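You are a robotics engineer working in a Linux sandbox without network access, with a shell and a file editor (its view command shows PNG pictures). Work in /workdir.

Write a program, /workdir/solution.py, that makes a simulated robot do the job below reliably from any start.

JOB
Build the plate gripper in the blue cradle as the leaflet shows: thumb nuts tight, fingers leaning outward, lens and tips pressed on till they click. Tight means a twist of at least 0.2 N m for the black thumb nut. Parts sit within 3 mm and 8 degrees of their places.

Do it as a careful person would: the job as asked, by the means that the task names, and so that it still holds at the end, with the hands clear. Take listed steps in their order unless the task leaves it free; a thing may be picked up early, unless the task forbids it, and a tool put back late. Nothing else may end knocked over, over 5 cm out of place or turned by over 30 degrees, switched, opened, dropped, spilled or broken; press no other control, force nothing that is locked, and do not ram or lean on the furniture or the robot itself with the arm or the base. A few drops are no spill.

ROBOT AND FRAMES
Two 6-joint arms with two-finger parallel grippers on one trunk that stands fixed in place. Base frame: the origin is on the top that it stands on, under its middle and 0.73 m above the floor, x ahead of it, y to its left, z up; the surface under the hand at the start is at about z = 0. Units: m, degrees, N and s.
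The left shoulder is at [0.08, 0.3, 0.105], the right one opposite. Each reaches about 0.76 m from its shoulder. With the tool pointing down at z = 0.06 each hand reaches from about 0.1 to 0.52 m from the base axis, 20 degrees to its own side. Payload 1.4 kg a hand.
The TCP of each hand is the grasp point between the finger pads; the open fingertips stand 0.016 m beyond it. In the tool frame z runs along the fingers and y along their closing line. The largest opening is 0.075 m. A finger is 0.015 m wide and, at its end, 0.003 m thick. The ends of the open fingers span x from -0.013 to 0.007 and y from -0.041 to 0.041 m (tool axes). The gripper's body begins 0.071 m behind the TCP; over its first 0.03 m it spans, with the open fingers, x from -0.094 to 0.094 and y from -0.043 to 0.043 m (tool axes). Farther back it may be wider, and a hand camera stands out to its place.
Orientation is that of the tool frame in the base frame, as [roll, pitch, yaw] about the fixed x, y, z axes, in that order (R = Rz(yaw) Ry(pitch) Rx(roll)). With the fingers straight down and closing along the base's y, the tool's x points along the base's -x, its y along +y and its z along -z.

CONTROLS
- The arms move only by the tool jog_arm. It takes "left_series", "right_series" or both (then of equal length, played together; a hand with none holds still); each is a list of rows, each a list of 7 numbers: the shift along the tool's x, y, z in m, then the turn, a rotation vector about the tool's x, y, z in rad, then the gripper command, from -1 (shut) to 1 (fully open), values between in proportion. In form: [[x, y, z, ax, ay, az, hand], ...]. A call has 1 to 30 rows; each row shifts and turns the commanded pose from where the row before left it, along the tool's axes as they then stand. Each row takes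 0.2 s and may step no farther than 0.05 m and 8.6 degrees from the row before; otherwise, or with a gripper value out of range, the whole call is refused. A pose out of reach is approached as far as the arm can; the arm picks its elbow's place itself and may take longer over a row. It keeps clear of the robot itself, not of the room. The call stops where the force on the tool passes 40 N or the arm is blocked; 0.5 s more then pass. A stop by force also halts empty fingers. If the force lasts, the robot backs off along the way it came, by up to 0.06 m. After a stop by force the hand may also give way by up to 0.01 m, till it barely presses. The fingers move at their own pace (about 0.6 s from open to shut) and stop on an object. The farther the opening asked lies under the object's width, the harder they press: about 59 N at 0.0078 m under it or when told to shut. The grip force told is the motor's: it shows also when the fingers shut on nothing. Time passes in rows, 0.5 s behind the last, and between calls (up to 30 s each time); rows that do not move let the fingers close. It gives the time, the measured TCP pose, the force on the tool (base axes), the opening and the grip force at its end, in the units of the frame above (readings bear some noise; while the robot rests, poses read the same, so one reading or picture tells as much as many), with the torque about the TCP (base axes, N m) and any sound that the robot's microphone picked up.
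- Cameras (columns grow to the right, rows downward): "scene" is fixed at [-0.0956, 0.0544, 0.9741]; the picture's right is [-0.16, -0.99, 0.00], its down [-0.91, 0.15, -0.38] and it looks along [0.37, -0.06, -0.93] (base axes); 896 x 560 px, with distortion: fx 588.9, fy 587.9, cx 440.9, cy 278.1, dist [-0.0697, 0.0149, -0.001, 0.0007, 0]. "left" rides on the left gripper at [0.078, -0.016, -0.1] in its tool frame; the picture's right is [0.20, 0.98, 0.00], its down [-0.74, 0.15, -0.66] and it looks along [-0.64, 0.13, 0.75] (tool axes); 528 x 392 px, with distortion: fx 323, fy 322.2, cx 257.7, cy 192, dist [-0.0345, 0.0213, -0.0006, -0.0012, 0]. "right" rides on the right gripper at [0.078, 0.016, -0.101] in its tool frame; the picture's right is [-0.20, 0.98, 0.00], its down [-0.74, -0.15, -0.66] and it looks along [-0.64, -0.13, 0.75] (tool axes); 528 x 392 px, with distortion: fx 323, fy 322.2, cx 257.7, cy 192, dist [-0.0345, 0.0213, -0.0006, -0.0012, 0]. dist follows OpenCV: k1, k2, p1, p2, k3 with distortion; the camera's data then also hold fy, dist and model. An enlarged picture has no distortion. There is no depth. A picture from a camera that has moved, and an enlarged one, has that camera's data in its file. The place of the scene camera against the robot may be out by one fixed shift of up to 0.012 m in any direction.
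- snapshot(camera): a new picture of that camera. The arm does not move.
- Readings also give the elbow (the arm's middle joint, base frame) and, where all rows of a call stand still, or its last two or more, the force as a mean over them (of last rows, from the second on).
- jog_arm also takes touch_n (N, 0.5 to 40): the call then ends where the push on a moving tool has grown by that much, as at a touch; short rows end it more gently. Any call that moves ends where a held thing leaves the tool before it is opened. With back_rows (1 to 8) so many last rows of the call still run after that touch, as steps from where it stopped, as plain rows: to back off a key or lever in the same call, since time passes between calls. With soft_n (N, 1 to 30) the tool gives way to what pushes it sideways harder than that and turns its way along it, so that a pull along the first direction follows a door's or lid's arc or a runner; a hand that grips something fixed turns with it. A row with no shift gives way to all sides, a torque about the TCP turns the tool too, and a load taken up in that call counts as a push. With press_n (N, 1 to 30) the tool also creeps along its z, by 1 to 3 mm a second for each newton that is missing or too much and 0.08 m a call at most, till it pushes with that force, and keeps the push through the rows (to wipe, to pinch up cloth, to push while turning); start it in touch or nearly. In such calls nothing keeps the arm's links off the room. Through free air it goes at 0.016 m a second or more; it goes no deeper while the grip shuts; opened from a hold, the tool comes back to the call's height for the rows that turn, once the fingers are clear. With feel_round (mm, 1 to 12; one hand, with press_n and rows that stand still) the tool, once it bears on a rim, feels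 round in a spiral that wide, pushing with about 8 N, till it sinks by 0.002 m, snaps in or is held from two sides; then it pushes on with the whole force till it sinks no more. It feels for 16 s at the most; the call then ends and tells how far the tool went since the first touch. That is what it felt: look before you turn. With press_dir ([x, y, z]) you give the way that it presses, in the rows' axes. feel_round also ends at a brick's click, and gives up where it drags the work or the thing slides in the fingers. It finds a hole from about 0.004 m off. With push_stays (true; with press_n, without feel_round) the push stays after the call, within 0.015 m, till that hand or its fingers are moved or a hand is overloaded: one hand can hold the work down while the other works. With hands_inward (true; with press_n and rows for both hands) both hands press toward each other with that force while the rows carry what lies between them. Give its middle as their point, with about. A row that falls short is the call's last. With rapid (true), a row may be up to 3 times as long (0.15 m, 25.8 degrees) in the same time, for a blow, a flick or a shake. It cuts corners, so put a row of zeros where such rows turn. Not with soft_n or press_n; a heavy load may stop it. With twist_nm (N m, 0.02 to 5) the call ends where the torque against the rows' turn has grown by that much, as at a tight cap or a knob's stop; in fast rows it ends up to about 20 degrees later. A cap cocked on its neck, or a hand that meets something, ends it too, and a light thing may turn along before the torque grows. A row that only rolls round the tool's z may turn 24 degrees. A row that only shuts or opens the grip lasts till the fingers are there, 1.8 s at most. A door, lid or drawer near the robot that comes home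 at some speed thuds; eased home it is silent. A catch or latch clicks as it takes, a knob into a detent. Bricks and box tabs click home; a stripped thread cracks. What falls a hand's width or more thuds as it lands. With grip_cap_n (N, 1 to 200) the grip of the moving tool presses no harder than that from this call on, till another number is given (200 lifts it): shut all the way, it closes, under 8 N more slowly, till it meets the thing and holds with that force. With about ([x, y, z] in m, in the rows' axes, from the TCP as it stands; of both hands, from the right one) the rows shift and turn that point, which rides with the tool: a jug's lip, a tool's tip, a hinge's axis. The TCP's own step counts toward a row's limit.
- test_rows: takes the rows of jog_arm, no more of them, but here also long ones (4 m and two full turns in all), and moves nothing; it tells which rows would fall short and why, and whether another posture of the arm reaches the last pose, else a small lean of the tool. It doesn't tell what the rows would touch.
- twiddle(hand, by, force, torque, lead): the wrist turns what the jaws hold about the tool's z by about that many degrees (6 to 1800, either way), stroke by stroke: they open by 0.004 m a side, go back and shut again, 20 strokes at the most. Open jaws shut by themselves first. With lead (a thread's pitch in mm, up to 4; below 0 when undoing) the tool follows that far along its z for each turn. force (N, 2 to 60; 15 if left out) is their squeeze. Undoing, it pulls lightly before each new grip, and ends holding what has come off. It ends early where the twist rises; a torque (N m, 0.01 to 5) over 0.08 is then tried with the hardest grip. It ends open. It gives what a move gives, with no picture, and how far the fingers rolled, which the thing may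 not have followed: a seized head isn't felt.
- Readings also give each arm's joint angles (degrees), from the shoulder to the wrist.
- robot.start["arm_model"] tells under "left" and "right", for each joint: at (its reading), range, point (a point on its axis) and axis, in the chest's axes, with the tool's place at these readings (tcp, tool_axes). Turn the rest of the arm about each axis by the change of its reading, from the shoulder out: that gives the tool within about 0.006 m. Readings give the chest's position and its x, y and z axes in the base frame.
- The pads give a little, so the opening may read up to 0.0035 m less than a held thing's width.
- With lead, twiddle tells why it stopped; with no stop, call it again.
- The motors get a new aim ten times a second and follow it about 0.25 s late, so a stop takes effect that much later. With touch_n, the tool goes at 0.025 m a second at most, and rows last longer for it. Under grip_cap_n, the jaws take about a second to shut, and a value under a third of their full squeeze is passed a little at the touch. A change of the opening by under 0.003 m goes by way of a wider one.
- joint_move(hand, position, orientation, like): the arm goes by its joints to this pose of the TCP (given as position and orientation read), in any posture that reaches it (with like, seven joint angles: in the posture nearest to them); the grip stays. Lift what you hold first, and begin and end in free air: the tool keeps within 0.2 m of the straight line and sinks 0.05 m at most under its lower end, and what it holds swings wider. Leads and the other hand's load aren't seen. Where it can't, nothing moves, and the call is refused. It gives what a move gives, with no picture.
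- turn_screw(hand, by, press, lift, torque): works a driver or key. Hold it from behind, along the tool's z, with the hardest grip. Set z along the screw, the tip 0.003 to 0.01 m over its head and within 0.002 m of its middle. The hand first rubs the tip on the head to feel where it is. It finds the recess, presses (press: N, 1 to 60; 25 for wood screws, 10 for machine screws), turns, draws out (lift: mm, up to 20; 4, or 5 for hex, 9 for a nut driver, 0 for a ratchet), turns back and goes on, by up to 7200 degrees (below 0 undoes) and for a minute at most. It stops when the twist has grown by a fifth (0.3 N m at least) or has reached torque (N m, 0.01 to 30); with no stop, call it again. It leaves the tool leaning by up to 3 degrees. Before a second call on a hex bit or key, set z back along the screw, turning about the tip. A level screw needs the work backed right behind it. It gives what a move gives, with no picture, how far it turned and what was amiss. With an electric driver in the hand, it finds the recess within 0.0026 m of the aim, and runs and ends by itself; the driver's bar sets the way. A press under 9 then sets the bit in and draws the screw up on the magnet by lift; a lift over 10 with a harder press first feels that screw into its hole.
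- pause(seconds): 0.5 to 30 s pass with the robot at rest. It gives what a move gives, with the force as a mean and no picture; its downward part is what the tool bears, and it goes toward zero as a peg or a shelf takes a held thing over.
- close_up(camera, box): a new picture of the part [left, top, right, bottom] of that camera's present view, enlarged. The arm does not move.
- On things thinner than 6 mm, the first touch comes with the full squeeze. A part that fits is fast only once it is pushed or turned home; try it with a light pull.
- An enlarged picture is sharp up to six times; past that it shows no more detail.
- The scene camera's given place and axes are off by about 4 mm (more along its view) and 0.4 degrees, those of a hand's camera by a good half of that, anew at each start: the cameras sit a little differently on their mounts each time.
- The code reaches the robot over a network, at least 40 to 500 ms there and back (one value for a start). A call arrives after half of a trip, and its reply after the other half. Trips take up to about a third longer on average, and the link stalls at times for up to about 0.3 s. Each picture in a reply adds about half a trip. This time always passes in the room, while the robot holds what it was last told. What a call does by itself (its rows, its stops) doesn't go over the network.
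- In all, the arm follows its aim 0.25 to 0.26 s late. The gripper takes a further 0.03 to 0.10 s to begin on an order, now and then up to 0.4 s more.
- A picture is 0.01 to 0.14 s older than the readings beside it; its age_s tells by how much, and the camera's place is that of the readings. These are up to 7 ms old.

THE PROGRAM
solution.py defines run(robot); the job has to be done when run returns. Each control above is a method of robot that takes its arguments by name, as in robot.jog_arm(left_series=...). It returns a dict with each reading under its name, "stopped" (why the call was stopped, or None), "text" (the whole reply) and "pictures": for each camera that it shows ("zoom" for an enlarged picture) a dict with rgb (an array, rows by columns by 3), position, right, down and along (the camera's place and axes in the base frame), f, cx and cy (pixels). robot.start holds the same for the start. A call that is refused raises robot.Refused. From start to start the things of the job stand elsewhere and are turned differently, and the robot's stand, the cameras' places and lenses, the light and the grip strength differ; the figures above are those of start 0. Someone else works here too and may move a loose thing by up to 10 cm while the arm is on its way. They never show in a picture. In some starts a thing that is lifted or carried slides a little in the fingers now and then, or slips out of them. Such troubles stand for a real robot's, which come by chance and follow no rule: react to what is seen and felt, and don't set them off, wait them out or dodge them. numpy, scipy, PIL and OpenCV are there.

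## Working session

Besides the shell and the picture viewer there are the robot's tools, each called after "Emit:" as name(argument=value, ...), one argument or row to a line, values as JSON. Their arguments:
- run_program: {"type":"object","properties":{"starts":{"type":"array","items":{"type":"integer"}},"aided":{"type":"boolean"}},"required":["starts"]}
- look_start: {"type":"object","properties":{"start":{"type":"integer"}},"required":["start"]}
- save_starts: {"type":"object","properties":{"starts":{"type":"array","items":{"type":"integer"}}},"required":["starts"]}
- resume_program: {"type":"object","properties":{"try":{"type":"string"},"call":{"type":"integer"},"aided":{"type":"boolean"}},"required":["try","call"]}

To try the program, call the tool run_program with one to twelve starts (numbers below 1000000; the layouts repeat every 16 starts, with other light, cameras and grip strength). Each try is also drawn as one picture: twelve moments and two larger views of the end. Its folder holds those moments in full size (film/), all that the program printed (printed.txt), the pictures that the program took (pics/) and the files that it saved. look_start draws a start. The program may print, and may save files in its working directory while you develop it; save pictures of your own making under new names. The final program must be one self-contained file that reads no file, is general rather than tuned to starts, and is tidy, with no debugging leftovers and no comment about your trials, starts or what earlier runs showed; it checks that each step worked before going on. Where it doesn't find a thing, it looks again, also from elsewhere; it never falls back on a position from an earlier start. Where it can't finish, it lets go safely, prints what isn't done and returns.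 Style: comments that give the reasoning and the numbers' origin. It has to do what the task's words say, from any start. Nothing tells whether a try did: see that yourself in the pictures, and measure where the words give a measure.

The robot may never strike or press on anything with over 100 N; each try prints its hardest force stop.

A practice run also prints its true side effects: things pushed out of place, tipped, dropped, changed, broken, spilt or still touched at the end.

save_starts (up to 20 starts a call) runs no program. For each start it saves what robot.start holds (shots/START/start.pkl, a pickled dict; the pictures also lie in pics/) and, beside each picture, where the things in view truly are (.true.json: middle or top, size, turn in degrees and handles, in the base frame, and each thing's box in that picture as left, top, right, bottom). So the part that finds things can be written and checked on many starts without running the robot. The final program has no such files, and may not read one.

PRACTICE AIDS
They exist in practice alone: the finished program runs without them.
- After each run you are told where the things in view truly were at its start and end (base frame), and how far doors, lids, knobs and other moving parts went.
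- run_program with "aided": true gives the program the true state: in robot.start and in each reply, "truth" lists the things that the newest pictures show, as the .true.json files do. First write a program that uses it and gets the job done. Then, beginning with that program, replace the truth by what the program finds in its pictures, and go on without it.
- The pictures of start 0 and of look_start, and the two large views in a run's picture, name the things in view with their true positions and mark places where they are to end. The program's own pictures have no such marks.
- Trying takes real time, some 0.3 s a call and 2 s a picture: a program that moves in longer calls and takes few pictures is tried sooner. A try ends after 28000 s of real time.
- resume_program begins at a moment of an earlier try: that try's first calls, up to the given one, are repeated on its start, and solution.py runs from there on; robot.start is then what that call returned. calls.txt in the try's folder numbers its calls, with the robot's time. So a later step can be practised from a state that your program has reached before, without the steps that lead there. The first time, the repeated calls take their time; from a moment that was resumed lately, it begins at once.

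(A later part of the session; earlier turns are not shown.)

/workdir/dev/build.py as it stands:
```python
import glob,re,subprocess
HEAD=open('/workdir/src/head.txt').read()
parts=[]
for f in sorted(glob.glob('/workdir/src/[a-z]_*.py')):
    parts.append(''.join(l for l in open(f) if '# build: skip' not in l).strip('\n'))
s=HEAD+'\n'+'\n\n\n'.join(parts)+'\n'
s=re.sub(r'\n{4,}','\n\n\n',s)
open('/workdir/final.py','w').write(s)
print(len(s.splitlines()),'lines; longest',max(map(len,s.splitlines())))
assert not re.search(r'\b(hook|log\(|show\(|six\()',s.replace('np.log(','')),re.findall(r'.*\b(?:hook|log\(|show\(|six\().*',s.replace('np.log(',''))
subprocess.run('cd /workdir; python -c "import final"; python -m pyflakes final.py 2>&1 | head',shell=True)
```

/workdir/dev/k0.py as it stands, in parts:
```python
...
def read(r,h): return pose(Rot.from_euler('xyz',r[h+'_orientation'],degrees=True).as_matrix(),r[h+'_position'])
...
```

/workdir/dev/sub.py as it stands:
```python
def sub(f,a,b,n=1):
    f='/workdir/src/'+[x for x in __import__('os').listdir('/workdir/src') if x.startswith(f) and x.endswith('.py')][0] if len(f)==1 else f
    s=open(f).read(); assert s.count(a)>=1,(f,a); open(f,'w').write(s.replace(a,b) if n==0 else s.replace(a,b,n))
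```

Emit:
run_program(
  starts=[20,36,52,109,125,18,22,23,24,25,26,27],
)

```text
start 20: the program ran to its end; ended at 439 s after 138 calls; force stops 0; side effects: grip housing is still touched; picture: runs/040_start20/film.png
truly, at the start (base frame, m): drive motor middle [0.213, 0.162, 0.025], turned -176.0 degrees; gripper housing middle [0.184, 0.077, 0.02], turned -167.0 degrees; crank disc middle [0.141, 0.289, 0.008], turned -113.0 degrees; gripper cover middle [0.264, -0.307, 0.014], turned 147.0 degrees; jaw slider middle [0.358, -0.061, 0.017], turned 152.0 degrees; gripper finger middle [0.274, -0.125, 0.032], turned 43.0 degrees; jaw slider middle [0.333, 0.099, 0.017], turned -115.0 degrees; gripper finger middle [0.104, -0.159, 0.032], turned 176.0 degrees; lamp lens middle [0.13, -0.221, 0.009], turned 135.0 degrees; black thumb nut middle [0.282, 0.183, 0.008], turned 17.0 degrees; finger tip middle [0.414, -0.347, 0.009], turned 68.0 degrees; black thumb nut middle [-0.004, 0.167, 0.008], turned -159.0 degrees; finger tip middle [0.023, -0.121, 0.009], turned -161.0 degrees; leaflet middle [0.524, -0.059, 0.133], turned -93.0 degrees
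truly, at the end (base frame, m): drive motor middle [0.195, -0.07, 0.033], turned 90.0 degrees; gripper housing middle [0.192, -0.068, 0.087], turned -90.0 degrees; crank disc middle [0.141, 0.289, 0.008], turned -113.0 degrees; gripper cover middle [0.264, -0.307, 0.014], turned 147.0 degrees; jaw slider middle [0.358, -0.061, 0.017], turned 152.0 degrees; gripper finger middle [0.274, -0.125, 0.032], turned 43.0 degrees; jaw slider middle [0.333, 0.099, 0.017], turned -115.0 degrees; gripper finger middle [0.104, -0.159, 0.032], turned 176.0 degrees; black thumb nut middle [0.282, 0.183, 0.008], turned 17.0 degrees; finger tip middle [0.414, -0.347, 0.009], turned 68.0 degrees; black thumb nut middle [-0.004, 0.167, 0.008], turned -159.0 degrees; finger tip middle [0.023, -0.121, 0.009], turned -161.0 degrees; leaflet middle [0.524, -0.059, 0.133], turned -93.0 degrees
^^^^^^^^^^^^^^^^^^^^^^^^^^^^^^^^^^^^^^^^^^^^^^^^^^^^^^^^^^^^^^^^^^^^^^^^^^^^^
TypeError: Arm.settle() missing 1 required positional argument: 'tries'

MB 302 calls 138 sim 438.6 real 759 cpu 106

start 36: the program ran to its end; ended at 394 s after 134 calls; force stops 0; side effects: grip housing is still touched; picture: runs/040_start36/film.png
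truly, at the start (base frame, m): drive motor middle [0.213, 0.162, 0.025], turned -176.0 degrees; gripper housing middle [0.184, 0.077, 0.02], turned -167.0 degrees; crank disc middle [0.141, 0.289, 0.008], turned -113.0 degrees; gripper cover middle [0.264, -0.307, 0.014], turned 147.0 degrees; jaw slider middle [0.358, -0.061, 0.017], turned 152.0 degrees; gripper finger middle [0.274, -0.125, 0.032], turned 43.0 degrees; jaw slider middle [0.333, 0.099, 0.017], turned -115.0 degrees; gripper finger middle [0.104, -0.159, 0.032], turned 176.0 degrees; black thumb nut middle [0.282, 0.183, 0.008], turned 17.0 degrees; finger tip middle [0.414, -0.347, 0.009], turned 68.0 degrees; black thumb nut middle [-0.004, 0.167, 0.008], turned -159.0 degrees; finger tip middle [0.023, -0.121, 0.009], turned -161.0 degrees; leaflet middle [0.524, -0.059, 0.133], turned -93.0 degrees
truly, at the end (base frame, m): drive motor middle [0.195, -0.07, 0.033], turned 91.0 degrees; gripper housing middle [0.196, -0.071, 0.086], turned -90.0 degrees; crank disc middle [0.141, 0.289, 0.008], turned -113.0 degrees; gripper cover middle [0.264, -0.307, 0.014], turned 147.0 degrees; jaw slider middle [0.358, -0.061, 0.017], turned 152.0 degrees; gripper finger middle [0.274, -0.125, 0.032], turned 43.0 degrees; jaw slider middle [0.333, 0.099, 0.017], turned -115.0 degrees; gripper finger middle [0.104, -0.159, 0.032], turned 176.0 degrees; black thumb nut middle [0.282, 0.183, 0.008], turned 17.0 degrees; finger tip middle [0.414, -0.347, 0.009], turned 68.0 degrees; black thumb nut middle [-0.004, 0.167, 0.008], turned -159.0 degrees; finger tip middle [0.023, -0.121, 0.009], turned -161.0 degrees; leaflet middle [0.524, -0.059, 0.133], turned -93.0 degrees
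^^^^^^^^^^^^^^^^^^^^^^^^^^^^^^^^^^^^^^^^^^^^^^^^^^^^^^^^^^^^^^^^^^^^^^^^^^^^^
TypeError: Arm.settle() missing 1 required positional argument: 'tries'

MB 297 calls 134 sim 393.2 real 799 cpu 110

start 52: the program ran to its end; ended at 348 s after 135 calls; force stops 0; side effects: grip housing is still touched; picture: runs/040_start52/film.png
truly, at the start (base frame, m): drive motor middle [0.213, 0.162, 0.025], turned -176.0 degrees; gripper housing middle [0.184, 0.077, 0.02], turned -167.0 degrees; crank disc middle [0.141, 0.289, 0.008], turned -113.0 degrees; gripper cover middle [0.264, -0.307, 0.014], turned 147.0 degrees; jaw slider middle [0.358, -0.061, 0.017], turned 152.0 degrees; gripper finger middle [0.274, -0.125, 0.032], turned 43.0 degrees; jaw slider middle [0.333, 0.099, 0.017], turned -115.0 degrees; gripper finger middle [0.104, -0.159, 0.032], turned 176.0 degrees; lamp lens middle [0.13, -0.221, 0.009], turned 135.0 degrees; black thumb nut middle [0.282, 0.183, 0.008], turned 17.0 degrees; finger tip middle [0.414, -0.347, 0.009], turned 68.0 degrees; black thumb nut middle [-0.004, 0.167, 0.008], turned -159.0 degrees; finger tip middle [0.023, -0.121, 0.009], turned -161.0 degrees; leaflet middle [0.526, -0.06, 0.133], turned -92.0 degrees; solvent bottle middle [0.345, -0.69, 0.036], turned -90.0 degrees; level probe middle [0.305, -0.69, 0.03], turned -90.0 degrees
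truly, at the end (base frame, m): drive motor middle [0.195, -0.07, 0.033], turned 91.0 degrees; gripper housing middle [0.195, -0.07, 0.087], turned -90.0 degrees; crank disc middle [0.141, 0.289, 0.008], turned -113.0 degrees; gripper cover middle [0.264, -0.307, 0.014], turned 147.0 degrees; jaw slider middle [0.358, -0.061, 0.017], turned 152.0 degrees; gripper finger middle [0.274, -0.125, 0.032], turned 43.0 degrees; jaw slider middle [0.333, 0.099, 0.017], turned -115.0 degrees; gripper finger middle [0.104, -0.159, 0.032], turned 176.0 degrees; lamp lens middle [0.13, -0.221, 0.009], turned 135.0 degrees; black thumb nut middle [0.282, 0.183, 0.008], turned 17.0 degrees; finger tip middle [0.414, -0.347, 0.009], turned 68.0 degrees; black thumb nut middle [-0.004, 0.167, 0.008], turned -159.0 degrees; finger tip middle [0.023, -0.121, 0.009], turned -161.0 degrees; leaflet middle [0.526, -0.06, 0.133], turned -92.0 degrees
Setback: stopped in row 9 (right hand): the held thing left the tool; the commanded pose is now the measured one
^^^^^^^^^^^^^^^^^^^^^^^^^^^^^^^^^^^^^^^^^^^^^^^^^^^^^^^^^^^^^^^^^^^^^^^^^^^^^
TypeError: Arm.settle() missing 1 required positional argument: 'tries'

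MB 298 calls 135 sim 347.7 real 706 cpu 86

start 109: the program ran to its end; ended at 390 s after 139 calls; force stops 0; side effects: grip housing is still touched; picture: runs/040_start109/film.png
truly, at the start (base frame, m): drive motor middle [0.266, -0.294, 0.025], turned -176.0 degrees; gripper housing middle [0.249, 0.035, 0.02], turned 30.0 degrees; crank disc middle [0.467, -0.069, 0.008], turned 170.0 degrees; gripper cover middle [0.462, -0.474, 0.014], turned -104.0 degrees; jaw slider middle [0.369, -0.051, 0.017], turned -154.0 degrees; gripper finger middle [0.52, -0.138, 0.032], turned -171.0 degrees; jaw slider middle [0.545, -0.232, 0.017], turned -60.0 degrees; gripper finger middle [0.653, -0.339, 0.032], turned 171.0 degrees; lamp lens middle [0.621, -0.28, 0.009], turned 140.0 degrees; black thumb nut middle [0.277, 0.211, 0.008], turned 164.0 degrees; finger tip middle [0.556, -0.087, 0.009], turned 146.0 degrees; black thumb nut middle [0.312, -0.017, 0.008], turned -64.0 degrees; finger tip middle [0.751, -0.141, 0.009], turned -131.0 degrees; leaflet middle [0.604, 0.08, 0.133], turned -45.0 degrees
truly, at the end (base frame, m): drive motor middle [0.364, -0.159, 0.033], turned 135.0 degrees; gripper housing middle [0.356, -0.161, 0.081], turned -45.0 degrees; crank disc middle [0.467, -0.069, 0.008], turned 170.0 degrees; gripper cover middle [0.462, -0.474, 0.014], turned -104.0 degrees; jaw slider middle [0.369, -0.051, 0.017], turned -154.0 degrees; gripper finger middle [0.52, -0.138, 0.032], turned -171.0 degrees; jaw slider middle [0.545, -0.232, 0.017], turned -60.0 degrees; gripper finger middle [0.653, -0.339, 0.032], turned 171.0 degrees; lamp lens middle [0.621, -0.28, 0.009], turned 140.0 degrees; black thumb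 nut middle [0.277, 0.211, 0.008], turned 164.0 degrees; finger tip middle [0.556, -0.087, 0.009], turned 146.0 degrees; finger tip middle [0.751, -0.141, 0.009], turned -131.0 degrees; leaflet middle [0.604, 0.08, 0.133], turned -45.0 degrees
^^^^^^^^^^^^^^^^^^^^^^^^^^^^^^^^^^^^^^^^^^^^^^^^^^^^^^^^^^^^^^^^^^^^^^^^^^^^^
TypeError: Arm.settle() missing 1 required positional argument: 'tries'

MB 293 calls 139 sim 389.9 real 744 cpu 94

start 125: the program ran to its end; ended at 454 s after 160 calls; force stops 0; side effects: grip housing is still touched; picture: runs/040_start125/film.png
truly, at the start (base frame, m): drive motor middle [0.266, -0.294, 0.025], turned -176.0 degrees; gripper housing middle [0.249, 0.035, 0.02], turned 30.0 degrees; crank disc middle [0.467, -0.069, 0.008], turned 170.0 degrees; gripper cover middle [0.462, -0.474, 0.014], turned -104.0 degrees; jaw slider middle [0.369, -0.051, 0.017], turned -154.0 degrees; gripper finger middle [0.52, -0.138, 0.032], turned -171.0 degrees; jaw slider middle [0.545, -0.232, 0.017], turned -60.0 degrees; gripper finger middle [0.653, -0.339, 0.032], turned 171.0 degrees; lamp lens middle [0.621, -0.28, 0.009], turned 140.0 degrees; black thumb nut middle [0.277, 0.211, 0.008], turned 164.0 degrees; finger tip middle [0.556, -0.087, 0.009], turned 146.0 degrees; black thumb nut middle [0.312, -0.017, 0.008], turned -64.0 degrees; finger tip middle [0.751, -0.141, 0.009], turned -131.0 degrees; leaflet middle [0.604, 0.08, 0.133], turned -45.0 degrees
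truly, at the end (base frame, m): drive motor middle [0.364, -0.159, 0.033], turned 135.0 degrees; gripper housing middle [0.361, -0.16, 0.086], turned -45.0 degrees; crank disc middle [0.467, -0.069, 0.008], turned 170.0 degrees; gripper cover middle [0.462, -0.474, 0.014], turned -104.0 degrees; jaw slider middle [0.369, -0.051, 0.017], turned -154.0 degrees; gripper finger middle [0.52, -0.138, 0.032], turned -171.0 degrees; jaw slider middle [0.545, -0.232, 0.017], turned -60.0 degrees; lamp lens middle [0.621, -0.28, 0.009], turned 140.0 degrees; black thumb nut middle [0.277, 0.211, 0.008], turned 164.0 degrees; finger tip middle [0.556, -0.087, 0.009], turned 146.0 degrees; black thumb nut middle [0.312, -0.017, 0.008], turned -64.0 degrees; leaflet middle [0.604, 0.08, 0.133], turned -45.0 degrees
Setback: stopped in row 10 (right hand): the held thing left the tool; the commanded pose is now the measured one
^^^^^^^^^^^^^^^^^^^^^^^^^^^^^^^^^^^^^^^^^^^^^^^^^^^^^^^^^^^^^^^^^^^^^^^^^^^^^
TypeError: Arm.settle() missing 1 required positional argument: 'tries'

MB 289 calls 160 sim 453.6 real 779 cpu 102

start 18: the program ran to its end; ended at 250 s after 104 calls; force stops 0; side effects: grip housing is still touched; picture: runs/040_start18/film.png
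truly, at the start (base frame, m): drive motor middle [0.35, 0.172, 0.025], turned -131.0 degrees; gripper housing middle [0.408, -0.06, 0.02], turned 98.0 degrees; crank disc middle [0.178, 0.299, 0.008], turned -153.0 degrees; gripper cover middle [0.171, -0.222, 0.014], turned -92.0 degrees; jaw slider middle [0.485, 0.218, 0.017], turned 148.0 degrees; gripper finger middle [0.306, -0.233, 0.032], turned 8.0 degrees; jaw slider middle [0.179, -0.065, 0.017], turned -59.0 degrees; gripper finger middle [0.404, -0.258, 0.032], turned 127.0 degrees; lamp lens middle [0.414, -0.333, 0.009], turned 53.0 degrees; black thumb nut middle [0.488, 0.083, 0.008], turned -117.0 degrees; finger tip middle [0.47, -0.214, 0.009], turned 108.0 degrees; black thumb nut middle [0.181, 0.028, 0.008], turned -28.0 degrees; leaflet middle [0.634, -0.02, 0.133], turned -90.0 degrees
truly, at the end (base frame, m): drive motor middle [0.295, -0.02, 0.033], turned 90.0 degrees; gripper housing middle [0.298, -0.018, 0.089], turned 90.0 degrees; crank disc middle [0.178, 0.299, 0.008], turned -153.0 degrees; gripper cover middle [0.171, -0.222, 0.014], turned -92.0 degrees; jaw slider middle [0.485, 0.218, 0.017], turned 148.0 degrees; gripper finger middle [0.306, -0.233, 0.032], turned 8.0 degrees; jaw slider middle [0.179, -0.065, 0.017], turned -59.0 degrees; gripper finger middle [0.404, -0.258, 0.032], turned 127.0 degrees; lamp lens middle [0.414, -0.333, 0.009], turned 53.0 degrees; black thumb nut middle [0.488, 0.083, 0.008], turned -117.0 degrees; black thumb nut middle [0.181, 0.028, 0.008], turned -28.0 degrees; leaflet middle [0.634, -0.02, 0.133], turned -90.0 degrees
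^^^^^^^^^^^^^^^^^^^^^^^^^^^^^^^^^^^^^^^^^^^^^^^^^^^^^^^^^^^^^^^^^^^^^^^^^^^^^
TypeError: Arm.settle() missing 1 required positional argument: 'tries'

MB 296 calls 104 sim 249.8 real 593 cpu 76

start 22: the program ran to its end; ended at 274 s after 109 calls; force stops 0; side effects: grip housing is still touched; picture: runs/040_start22/film.png
truly, at the start (base frame, m): drive motor middle [0.491, 0.243, 0.025], turned 58.0 degrees; gripper housing middle [0.256, 0.177, 0.02], turned -16.0 degrees; crank disc middle [0.414, 0.189, 0.008], turned -44.0 degrees; gripper cover middle [0.245, -0.207, 0.014], turned -18.0 degrees; jaw slider middle [0.44, -0.369, 0.017], turned -74.0 degrees; gripper finger middle [0.252, -0.331, 0.032], turned 88.0 degrees; jaw slider middle [0.136, -0.002, 0.017], turned 100.0 degrees; gripper finger middle [0.593, -0.292, 0.032], turned 32.0 degrees; lamp lens middle [0.5, 0.077, 0.009], turned 111.0 degrees; finger tip middle [0.397, -0.169, 0.009], turned -177.0 degrees; finger tip middle [0.498, -0.222, 0.009], turned -17.0 degrees; level probe middle [0.405, -0.64, 0.03], turned -90.0 degrees; leaflet middle [0.634, -0.02, 0.133], turned -90.0 degrees; teach pin middle [0.365, -0.64, 0.03], turned -90.0 degrees; solvent bottle middle [0.445, -0.64, 0.036], turned -90.0 degrees; standard vial middle [0.325, -0.64, 0.033], turned -90.0 degrees
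truly, at the end (base frame, m): drive motor middle [0.295, -0.02, 0.033], turned -90.0 degrees; gripper housing middle [0.293, -0.02, 0.089], turned -90.0 degrees; crank disc middle [0.414, 0.189, 0.008], turned -44.0 degrees; gripper cover middle [0.245, -0.207, 0.014], turned -18.0 degrees; jaw slider middle [0.44, -0.369, 0.017], turned -74.0 degrees; gripper finger middle [0.252, -0.331, 0.032], turned 88.0 degrees; jaw slider middle [0.136, -0.002, 0.017], turned 100.0 degrees; gripper finger middle [0.593, -0.292, 0.032], turned 32.0 degrees; lamp lens middle [0.5, 0.077, 0.009], turned 111.0 degrees; black thumb nut middle [0.37, 0.084, 0.008], turned 26.0 degrees; black thumb nut middle [0.396, 0.038, 0.008], turned -88.0 degrees; finger tip middle [0.498, -0.222, 0.009], turned -17.0 degrees; standard vial middle [0.285, -0.64, 0.033], turned -90.0 degrees; standard vial middle [0.325, -0.64, 0.033], turned -90.0 degrees; teach pin middle [0.365, -0.64, 0.03], turned -90.0 degrees; leaflet middle [0.634, -0.02, 0.133], turned -90.0 degrees
^^^^^^^^^^^^^^^^^^^^^^^^^^^^^^^^^^^^^^^^^^^^^^^^^^^^^^^^^^^^^^^^^^^^^^^^^^^^^
TypeError: Arm.settle() missing 1 required positional argument: 'tries'

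MB 316 calls 109 sim 273.9 real 602 cpu 75

start 23: the program ran to its end; ended at 305 s after 110 calls; force stops 0; side effects: grip housing is still touched; picture: runs/040_start23/film.png
truly, at the start (base frame, m): drive motor middle [0.508, 0.236, 0.025], turned 105.0 degrees; gripper housing middle [0.351, 0.157, 0.02], turned -4.0 degrees; crank disc middle [0.134, 0.224, 0.008], turned 101.0 degrees; gripper cover middle [0.153, -0.067, 0.014], turned 79.0 degrees; jaw slider middle [0.463, -0.089, 0.017], turned 53.0 degrees; gripper finger middle [0.334, -0.269, 0.032], turned -74.0 degrees; jaw slider middle [0.212, 0.224, 0.017], turned 166.0 degrees; gripper finger middle [0.405, -0.387, 0.032], turned 112.0 degrees; lamp lens middle [0.483, 0.145, 0.009], turned 3.0 degrees; black thumb nut middle [0.185, 0.066, 0.008], turned -31.0 degrees; finger tip middle [0.366, 0.097, 0.009], turned 146.0 degrees; black thumb nut middle [0.458, 0.063, 0.008], turned -11.0 degrees; finger tip middle [0.318, -0.329, 0.009], turned -95.0 degrees; level probe middle [0.405, -0.64, 0.03], turned -90.0 degrees; leaflet middle [0.634, -0.02, 0.133], turned -90.0 degrees; teach pin middle [0.365, -0.64, 0.03], turned -90.0 degrees
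truly, at the end (base frame, m): drive motor middle [0.295, -0.02, 0.033], turned 91.0 degrees; gripper housing middle [0.295, -0.021, 0.087], turned -90.0 degrees; gripper cover middle [0.153, -0.067, 0.014], turned 79.0 degrees; jaw slider middle [0.463, -0.089, 0.017], turned 53.0 degrees; gripper finger middle [0.334, -0.269, 0.032], turned -74.0 degrees; jaw slider middle [0.212, 0.224, 0.017], turned 166.0 degrees; gripper finger middle [0.405, -0.387, 0.032], turned 112.0 degrees; lamp lens middle [0.483, 0.145, 0.009], turned 3.0 degrees; black thumb nut middle [0.185, 0.066, 0.008], turned -31.0 degrees; black thumb nut middle [0.458, 0.063, 0.008], turned -11.0 degrees; finger tip middle [0.318, -0.329, 0.009], turned -95.0 degrees; standard vial middle [0.285, -0.64, 0.033], turned -90.0 degrees; leaflet middle [0.634, -0.02, 0.133], turned -90.0 degrees; tool module middle [0.26, -0.721, 0.021], turned -84.0 degrees; solvent bottle middle [0.445, -0.64, 0.036], turned -90.0 degrees; vial module middle [0.357, -0.723, 0.021], turned -93.0 degrees
^^^^^^^^^^^^^^^^^^^^^^^^^^^^^^^^^^^^^^^^^^^^^^^^^^^^^^^^^^^^^^^^^^^^^^^^^^^^^
TypeError: Arm.settle() missing 1 required positional argument: 'tries'

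MB 302 calls 110 sim 304.7 real 615 cpu 74

start 24: the program ran to its end; ended at 283 s after 102 calls; force stops 0; side effects: grip housing is still touched; picture: runs/040_start24/film.png
truly, at the start (base frame, m): drive motor middle [0.184, 0.113, 0.025], turned 161.0 degrees; gripper housing middle [0.263, 0.011, 0.02], turned 47.0 degrees; crank disc middle [0.33, -0.264, 0.008], turned -165.0 degrees; gripper cover middle [0.338, -0.433, 0.014], turned -166.0 degrees; jaw slider middle [0.623, -0.432, 0.017], turned 56.0 degrees; gripper finger middle [0.498, -0.141, 0.032], turned -10.0 degrees; jaw slider middle [0.542, -0.257, 0.017], turned -132.0 degrees; gripper finger middle [0.507, -0.392, 0.032], turned 161.0 degrees; lamp lens middle [0.368, 0.091, 0.009], turned -21.0 degrees; black thumb nut middle [0.405, -0.034, 0.008], turned -36.0 degrees; finger tip middle [0.454, 0.024, 0.009], turned -71.0 degrees; black thumb nut middle [0.234, -0.143, 0.008], turned -3.0 degrees; finger tip middle [0.508, -0.006, 0.009], turned 171.0 degrees; leaflet middle [0.604, 0.08, 0.133], turned -45.0 degrees
truly, at the end (base frame, m): drive motor middle [0.365, -0.159, 0.033], turned -45.0 degrees; gripper housing middle [0.365, -0.157, 0.083], turned -45.0 degrees; crank disc middle [0.33, -0.264, 0.008], turned -165.0 degrees; gripper cover middle [0.338, -0.433, 0.014], turned -166.0 degrees; jaw slider middle [0.623, -0.432, 0.017], turned 56.0 degrees; gripper finger middle [0.498, -0.141, 0.032], turned -10.0 degrees; jaw slider middle [0.542, -0.257, 0.017], turned -132.0 degrees; gripper finger middle [0.507, -0.392, 0.032], turned 161.0 degrees; lamp lens middle [0.368, 0.091, 0.009], turned -21.0 degrees; black thumb nut middle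 [0.405, -0.034, 0.008], turned -36.0 degrees; finger tip middle [0.454, 0.024, 0.009], turned -71.0 degrees; black thumb nut middle [0.234, -0.143, 0.008], turned -3.0 degrees; finger tip middle [0.508, -0.006, 0.009], turned 171.0 degrees; leaflet middle [0.604, 0.08, 0.133], turned -45.0 degrees
^^^^^^^^^^^^^^^^^^^^^^^^^^^^^^^^^^^^^^^^^^^^^^^^^^^^^^^^^^^^^^^^^^^^^^^^^^^^^
TypeError: Arm.settle() missing 1 required positional argument: 'tries'

MB 297 calls 102 sim 281.8 real 561 cpu 68

start 25: the program ran to its end; ended at 294 s after 113 calls; force stops 0; side effects: grip housing is still touched; picture: runs/040_start25/film.png
truly, at the start (base frame, m): drive motor middle [0.4, 0.142, 0.025], turned -19.0 degrees; gripper housing middle [0.248, 0.123, 0.02], turned -149.0 degrees; crank disc middle [0.453, 0.216, 0.008], turned -108.0 degrees; jaw slider middle [0.394, -0.076, 0.017], turned 96.0 degrees; gripper finger middle [0.385, -0.398, 0.032], turned -135.0 degrees; jaw slider middle [0.408, -0.153, 0.017], turned 127.0 degrees; gripper finger middle [0.478, -0.118, 0.032], turned 41.0 degrees; lamp lens middle [0.358, -0.217, 0.009], turned -63.0 degrees; black thumb nut middle [0.232, 0.273, 0.008], turned -142.0 degrees; finger tip middle [0.393, 0.051, 0.009], turned -144.0 degrees; black thumb nut middle [0.283, 0.334, 0.008], turned -56.0 degrees; finger tip middle [0.37, -0.311, 0.009], turned 46.0 degrees; leaflet middle [0.634, -0.02, 0.133], turned -90.0 degrees; solvent bottle middle [0.445, -0.64, 0.036], turned -90.0 degrees
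truly, at the end (base frame, m): drive motor middle [0.295, -0.02, 0.033], turned -90.0 degrees; gripper housing middle [0.295, -0.021, 0.088], turned 90.0 degrees; crank disc middle [0.453, 0.216, 0.008], turned -108.0 degrees; gripper cover middle [0.135, -0.088, 0.014], turned -71.0 degrees; jaw slider middle [0.394, -0.076, 0.017], turned 96.0 degrees; gripper finger middle [0.385, -0.398, 0.032], turned -135.0 degrees; jaw slider middle [0.408, -0.153, 0.017], turned 127.0 degrees; gripper finger middle [0.478, -0.118, 0.032], turned 41.0 degrees; lamp lens middle [0.358, -0.217, 0.009], turned -63.0 degrees; black thumb nut middle [0.232, 0.273, 0.008], turned -142.0 degrees; finger tip middle [0.393, 0.051, 0.009], turned -144.0 degrees; black thumb nut middle [0.283, 0.334, 0.008], turned -56.0 degrees; finger tip middle [0.37, -0.311, 0.009], turned 46.0 degrees; standard vial middle [0.285, -0.64, 0.033], turned -90.0 degrees; standard vial middle [0.325, -0.64, 0.033], turned -90.0 degrees; teach pin middle [0.365, -0.64, 0.03], turned -90.0 degrees
^^^^^^^^^^^^^^^^^^^^^^^^^^^^^^^^^^^^^^^^^^^^^^^^^^^^^^^^^^^^^^^^^^^^^^^^^^^^^
TypeError: Arm.settle() missing 1 required positional argument: 'tries'

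MB 312 calls 113 sim 293.6 real 687 cpu 100

start 26: the program ran to its end; ended at 294 s after 107 calls; force stops 0; side effects: grip housing is still touched; picture: runs/040_start26/film.png
truly, at the start (base frame, m): drive motor middle [0.205, 0.15, 0.025], turned -24.0 degrees; gripper housing middle [0.236, 0.046, 0.02], turned -168.0 degrees; crank disc middle [0.462, 0.105, 0.008], turned 98.0 degrees; gripper cover middle [0.231, -0.336, 0.014], turned -6.0 degrees; jaw slider middle [0.433, -0.052, 0.017], turned 16.0 degrees; gripper finger middle [0.241, -0.247, 0.032], turned 170.0 degrees; gripper finger middle [0.438, -0.299, 0.032], turned -156.0 degrees; lamp lens middle [0.496, -0.241, 0.009], turned 166.0 degrees; black thumb nut middle [0.392, 0.12, 0.008], turned -107.0 degrees; finger tip middle [0.501, -0.291, 0.009], turned -171.0 degrees; black thumb nut middle [0.43, -0.147, 0.008], turned 62.0 degrees; finger tip middle [0.362, -0.288, 0.009], turned 85.0 degrees; leaflet middle [0.634, -0.12, 0.133], turned -90.0 degrees
truly, at the end (base frame, m): drive motor middle [0.295, -0.12, 0.033], turned -90.0 degrees; gripper housing middle [0.295, -0.118, 0.086], turned -90.0 degrees; crank disc middle [0.462, 0.105, 0.008], turned 98.0 degrees; gripper cover middle [0.231, -0.336, 0.014], turned -6.0 degrees; jaw slider middle [0.433, -0.052, 0.017], turned 16.0 degrees; gripper finger middle [0.241, -0.247, 0.032], turned 170.0 degrees; jaw slider middle [0.159, -0.071, 0.017], turned -173.0 degrees; gripper finger middle [0.438, -0.299, 0.032], turned -156.0 degrees; lamp lens middle [0.496, -0.241, 0.009], turned 166.0 degrees; black thumb nut middle [0.392, 0.12, 0.008], turned -107.0 degrees; finger tip middle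 [0.501, -0.291, 0.009], turned -171.0 degrees; black thumb nut middle [0.43, -0.147, 0.008], turned 62.0 degrees; finger tip middle [0.362, -0.288, 0.009], turned 85.0 degrees; leaflet middle [0.634, -0.12, 0.133], turned -90.0 degrees
^^^^^^^^^^^^^^^^^^^^^^^^^^^^^^^^^^^^^^^^^^^^^^^^^^^^^^^^^^^^^^^^^^^^^^^^^^^^^
TypeError: Arm.settle() missing 1 required positional argument: 'tries'

MB 301 calls 107 sim 293.7 real 603 cpu 69

start 27: the program ran to its end; ended at 333 s after 121 calls; force stops 0; side effects: grip housing is still touched; picture: runs/040_start27/film.png
truly, at the start (base frame, m): drive motor middle [0.197, 0.339, 0.025], turned -92.0 degrees; gripper housing middle [0.128, 0.116, 0.02], turned -108.0 degrees; crank disc middle [0.332, 0.35, 0.008], turned 25.0 degrees; gripper cover middle [0.38, -0.125, 0.014], turned -2.0 degrees; jaw slider middle [0.403, 0.081, 0.017], turned -33.0 degrees; gripper finger middle [0.464, 0.146, 0.032], turned 84.0 degrees; jaw slider middle [0.297, 0.246, 0.017], turned 112.0 degrees; gripper finger middle [0.525, -0.159, 0.032], turned -122.0 degrees; lamp lens middle [0.08, -0.118, 0.009], turned 95.0 degrees; black thumb nut middle [0.412, 0.312, 0.008], turned -127.0 degrees; black thumb nut middle [0.404, 0.468, 0.008], turned -128.0 degrees; finger tip middle [0.39, 0.231, 0.009], turned 38.0 degrees; level probe middle [0.405, -0.54, 0.03], turned -90.0 degrees; teach pin middle [0.365, -0.54, 0.03], turned -90.0 degrees; solvent bottle middle [0.445, -0.54, 0.036], turned -90.0 degrees; standard vial middle [0.325, -0.54, 0.033], turned -90.0 degrees
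truly, at the end (base frame, m): drive motor middle [0.295, 0.08, 0.033], turned 90.0 degrees; gripper housing middle [0.295, 0.081, 0.085], turned -90.0 degrees; crank disc middle [0.332, 0.35, 0.008], turned 25.0 degrees; gripper cover middle [0.38, -0.125, 0.014], turned -2.0 degrees; jaw slider middle [0.403, 0.081, 0.017], turned -33.0 degrees; gripper finger middle [0.464, 0.146, 0.032], turned 84.0 degrees; gripper finger middle [0.525, -0.159, 0.032], turned -122.0 degrees; lamp lens middle [0.08, -0.118, 0.009], turned 95.0 degrees; black thumb nut middle [0.412, 0.312, 0.008], turned -127.0 degrees; finger tip middle [0.186, -0.077, 0.009], turned 85.0 degrees; black thumb nut middle [0.404, 0.468, 0.008], turned -128.0 degrees; finger tip middle [0.39, 0.231, 0.009], turned 38.0 degrees; standard vial middle [0.285, -0.54, 0.033], turned -90.0 degrees; standard vial middle [0.325, -0.54, 0.033], turned -90.0 degrees; teach pin middle [0.365, -0.54, 0.03], turned -90.0 degrees; tool module middle [0.26, -0.621, 0.021], turned -84.0 degrees
^^^^^^^^^^^^^^^^^^^^^^^^^^^^^^^^^^^^^^^^^^^^^^^^^^^^^^^^^^^^^^^^^^^^^^^^^^^^^
TypeError: Arm.settle() missing 1 required positional argument: 'tries'

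MB 296 calls 121 sim 332.9 real 658 cpu 79
```

```bash
cd /workdir/dev; python - <<'E'
from sub import sub
sub('l','foot, 2.5 * tolerance)','foot, 2.5 * tolerance, 6)')
E
grep -n "def settle" src_037/e_arm.py; grep -n "2.5 \* tolerance" src_037/l_build.py; grep -n "def settle" ../runs/032_start13/solution.py
cat > lint.py <<'E'
"""argument counts, undefined and unused names in the built file"""
import ast,builtins,sys,collections,symtable
src=open('/workdir/final.py').read(); tree=ast.parse(src)
defs=collections.defaultdict(list)
for n in tree.body:
    if isinstance(n,ast.FunctionDef): defs['f',n.name].append((n,0))
    if isinstance(n,ast.ClassDef):
        for m in n.body:
            if isinstance(m,ast.FunctionDef):
                defs['m',m.name].append((m,1))
                if m.name=='__init__': defs['f',n.name].append((m,1))
def ok(c,d,skip):
    a=d.args; names=[x.arg for x in a.args][skip:]
    if any(isinstance(x,ast.Starred) for x in c.args): return True
    if len(c.args)>len(names) and not a.vararg: return False
    kw=[k.arg for k in c.keywords]
    if any(k and k not in names for k in kw) and not a.kwarg: return False
    return all(n in kw for n in names[len(c.args):len(names)-len(a.defaults)])
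for c in ast.walk(tree):
    if isinstance(c,ast.Call):
        key=('f',c.func.id) if isinstance(c.func,ast.Name) else ('m',c.func.attr) if isinstance(c.func,ast.Attribute) else None
        if key in defs and key[1]!='__init__' and not (key[0]=='m' and ast.unparse(c.func.value) in('np','np.linalg','cv2')) and not any(ok(c,*d) for d in defs[key]): print('ARGS',c.lineno,ast.unparse(c)[:100])
top=symtable.symtable(src,'f','exec'); G={s.get_name() for s in top.get_symbols() if s.is_assigned() or s.is_imported() or s.is_namespace()}
used=set()
def walk(t):
    for s in t.get_symbols():
        if s.is_referenced() and (s.is_global() or t is top):
            used.add(s.get_name())
            if s.get_name() not in G and not hasattr(builtins,s.get_name()): print('UNDEF',t.get_name(),s.get_name())
        if t.get_type()=='function' and s.is_local() and not s.is_referenced() and s.get_name() not in('_','self') and not any(s.get_name() in [x.get_name() for x in ch.get_symbols()] for ch in t.get_children()): print('unused local',t.get_name(),s.get_name())
    for ch in t.get_children(): walk(ch)
walk(top); print('unused globals',G-used)
loads={n.attr for n in ast.walk(tree) if isinstance(n,ast.Attribute) and isinstance(n.ctx,ast.Load)}
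stores={n.attr for n in ast.walk(tree) if isinstance(n,ast.Attribute) and isinstance(n.ctx,ast.Store)}|{k[1] for k in defs if k[0]=='m'}
print('unused attrs',stores-loads)
own={n.attr for n in ast.walk(tree) if isinstance(n,ast.Attribute) and isinstance(n.ctx,ast.Load) and ast.unparse(n.value) in('self','arm','part','kind','plan','load','view','grasp','seat','nut','job')}
print('unknown attrs',own-stores)
print('longest',max(map(len,src.split('\n'))),'lines',src.count('\n'))
E
python build.py; python lint.py; python ev.py 040 | cut -c1-150
```

```text
204:    def settle(self, T, point, tolerance, tries, easing=0.0):
123:                arm.settle(shifted(goal, (kind.clear - kind.entry + .002) * EZ), foot, 2.5 * tolerance)
python3.13: No module named pyflakes
2336 lines; longest 132
unused local genexpr .0
unused local rect x
unused local rect y
unused local rect sx
unused local rect sy
unused local rect z
unused local rect arc
unused local lathe x
unused local lathe y
unused local lathe circle
unused local genexpr .0
unused local genexpr .0
unused local gradient F
unused local gradient k
unused local genexpr .0
unused local genexpr .0
unused local search prior
unused local search hiders
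unused local search step
unused local search pixels
unused local search widths
unused local jaws width
unused local jaws s
unused local genexpr .0
unused local send grip
unused local genexpr .0
unused local calibrate Jq
unused local colours hue
unused local ground_map n
unused local hand_points width
unused local hand_points inner
unused local hand_points outer
unused local hand_points x
unused local genexpr .0
unused local solids skip
unused local blocks skip
unused local genexpr .0
unused local route azimuth
unused local genexpr .0
unused local blobs least
unused local blobs n
unused local blobs label
unused local __init__ robot
unused local genexpr .0
unused local genexpr .0
unused local genexpr .0
unused local find_parts low
unused local find_parts high
unused local genexpr .0
unused local genexpr .0
unused local genexpr .0
unused local leavings openings
unused local turning tilt
unused local genexpr .0
unused local genexpr .0
unused local genexpr .0
unused local genexpr .0
unused local genexpr .0
unused local genexpr .0
unused local genexpr .0
unused local genexpr .0
unused local sight_seat score
unused local genexpr .0
unused local press goal
unused local genexpr .0
unused local genexpr .0
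unused local undone done
unused local genexpr .0
unused globals {'run'}
unused attrs {'force'}
unknown attrs {'PRIOR'}
longest 132 lines 2336
== 040_start18
TypeError: Arm.settle() missing 1 required positional argument: 'tries'
== 040_start20
64 177 hunt ['disc'] [ 0.15 -0.32  0.  ]
68 219 hunt ['disc'] [-0.06 -0.21  0.  ]
74 245 hunt ['disc'] [-0.02 -0.32  0.  ]
80 270 hunt ['disc'] [0.15 0.3  0.  ]
89 324 gone motor [ 0.21  0.16 -0.  ] 0.07 0.04
108 367 RIM motor 13.13
TypeError: Arm.settle() missing 1 required positional argument: 'tries'
== 040_start22
62 140 hunt [] [ 0.59 -0.3   0.03]
TypeError: Arm.settle() missing 1 required positional argument: 'tries'
== 040_start23
62 161 hunt [] [ 0.41 -0.39  0.03]
TypeError: Arm.settle() missing 1 required positional argument: 'tries'
== 040_start24
TypeError: Arm.settle() missing 1 required positional argument: 'tries'
== 040_start25
61 148 hunt ['finger'] [ 0.36 -0.39  0.03]
65 185 hunt ['finger'] [ 0.46 -0.15  0.03]
67 192 hunt [] [ 0.38 -0.4   0.03]
69 199 hunt [] [ 0.48 -0.12  0.03]
TypeError: Arm.settle() missing 1 required positional argument: 'tries'
== 040_start26
64 162 hunt [] [ 0.43 -0.3   0.03]
TypeError: Arm.settle() missing 1 required positional argument: 'tries'
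== 040_start27
66 166 hunt ['finger'] [0.16 0.21 0.03]
69 200 hunt ['finger'] [0.13 0.4  0.03]
72 209 hunt ['finger'] [ 0.48 -0.17  0.03]
77 234 hunt [] [ 0.52 -0.16  0.03]
TypeError: Arm.settle() missing 1 required positional argument: 'tries'
== 040_start36
64 162 hunt ['disc', 'lens'] [ 0.14 -0.24  0.  ]
68 200 hunt ['disc'] [-0.03 -0.21  0.  ]
74 223 hunt ['disc'] [-0.02 -0.32  0.  ]
80 243 hunt ['disc'] [ 0.13 -0.37  0.  ]
84 259 hunt ['disc'] [0.15 0.3  0.  ]
89 282 hunt [] [ 0.1  -0.16  0.03]
TypeError: Arm.settle() missing 1 required positional argument: 'tries'
== 040_start52
64 152 hunt ['disc', 'lens'] [ 0.14 -0.24  0.  ]
68 190 hunt ['disc'] [-0.03 -0.24  0.  ]
71 197 hunt ['disc'] [0.15 0.29 0.  ]
118 321 NEWKEYS {'stopped in row 9 (right hand)': 'the held thing left the tool; the commanded pose is now the measured one'}
118 321 STOPPED stopped in row 9 (right hand): the held thing left the tool; the commanded pose is now the measured one
118 321 TROUBLE stopped in row 9 (right hand): the held thing left the tool; the commanded pose is now the measured one
118 321 recover: lost housing [0.19 0.08 0.08]
120 322 hunt ['housing'] [0.19 0.08 0.  ]
TypeError: Arm.settle() missing 1 required positional argument: 'tries'
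== 040_start109
62 140 hunt ['finger', 'tip'] [-0.05  0.05  0.03]
67 190 hunt ['finger', 'tip'] [ 0.49 -0.15  0.03]
73 218 hunt ['finger', 'tip'] [ 0.68 -0.36  0.03]
76 228 hunt ['tip'] [ 0.16 -0.31  0.  ]
81 249 hunt ['tip'] [ 0.76 -0.13  0.  ]
85 270 plan tip right (0, 10.5, 17, 40, 64, 0) fetch 8.16 0 0
87 282 gone tip [ 0.75 -0.14 -0.  ] 0.21 0.77
87 282 hunt ['tip'] [ 0.75 -0.14 -0.  ]
120 341 plan tip right (0, 10.5, 17, 40, 64, 0) fetch 9.21 0 0
123 353 gone tip [ 0.75 -0.14 -0.  ] 0.26 0.39
123 353 hunt ['tip'] [ 0.75 -0.14 -0.  ]
TypeError: Arm.settle() missing 1 required positional argument: 'tries'
== 040_start125
63 139 hunt ['finger', 'tip'] [-0.05  0.04  0.03]
68 187 hunt ['finger', 'tip'] [ 0.69 -0.35  0.03]
74 215 hunt ['tip'] [ 0.16 -0.33  0.  ]
79 236 hunt ['tip'] [ 0.75 -0.14  0.  ]
84 260 hunt [] [ 0.52 -0.14  0.03]
86 265 plan tip right (0, 10.5, 17, 40, 64, 0) fetch 4.35 0 0
93 290 NEWKEYS {'stopped in row 10 (right hand)': 'the held thing left the tool; the commanded pose is now the measured one'}
93 290 STOPPED stopped in row 10 (right hand): the held thing left the tool; the commanded pose is now the measured one
93 290 TROUBLE stopped in row 10 (right hand): the held thing left the tool; the commanded pose is now the measured one
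93 290 recover: lost tip [ 0.74 -0.14 -0.  ]
96 294 hunt ['tip'] [ 0.74 -0.14 -0.  ]
99 298 hunt ['tip'] [ 0.69 -0.22  0.  ]
102 306 hunt ['tip'] [ 0.6 -0.1  0. ]
129 360 hunt ['tip'] [ 0.78 -0.07  0.  ]
133 373 hunt ['tip'] [ 0.16 -0.34  0.  ]
139 397 hunt ['tip'] [ 0.66 -0.3   0.  ]
TypeError: Arm.settle() missing 1 required positional argument: 'tries'
```

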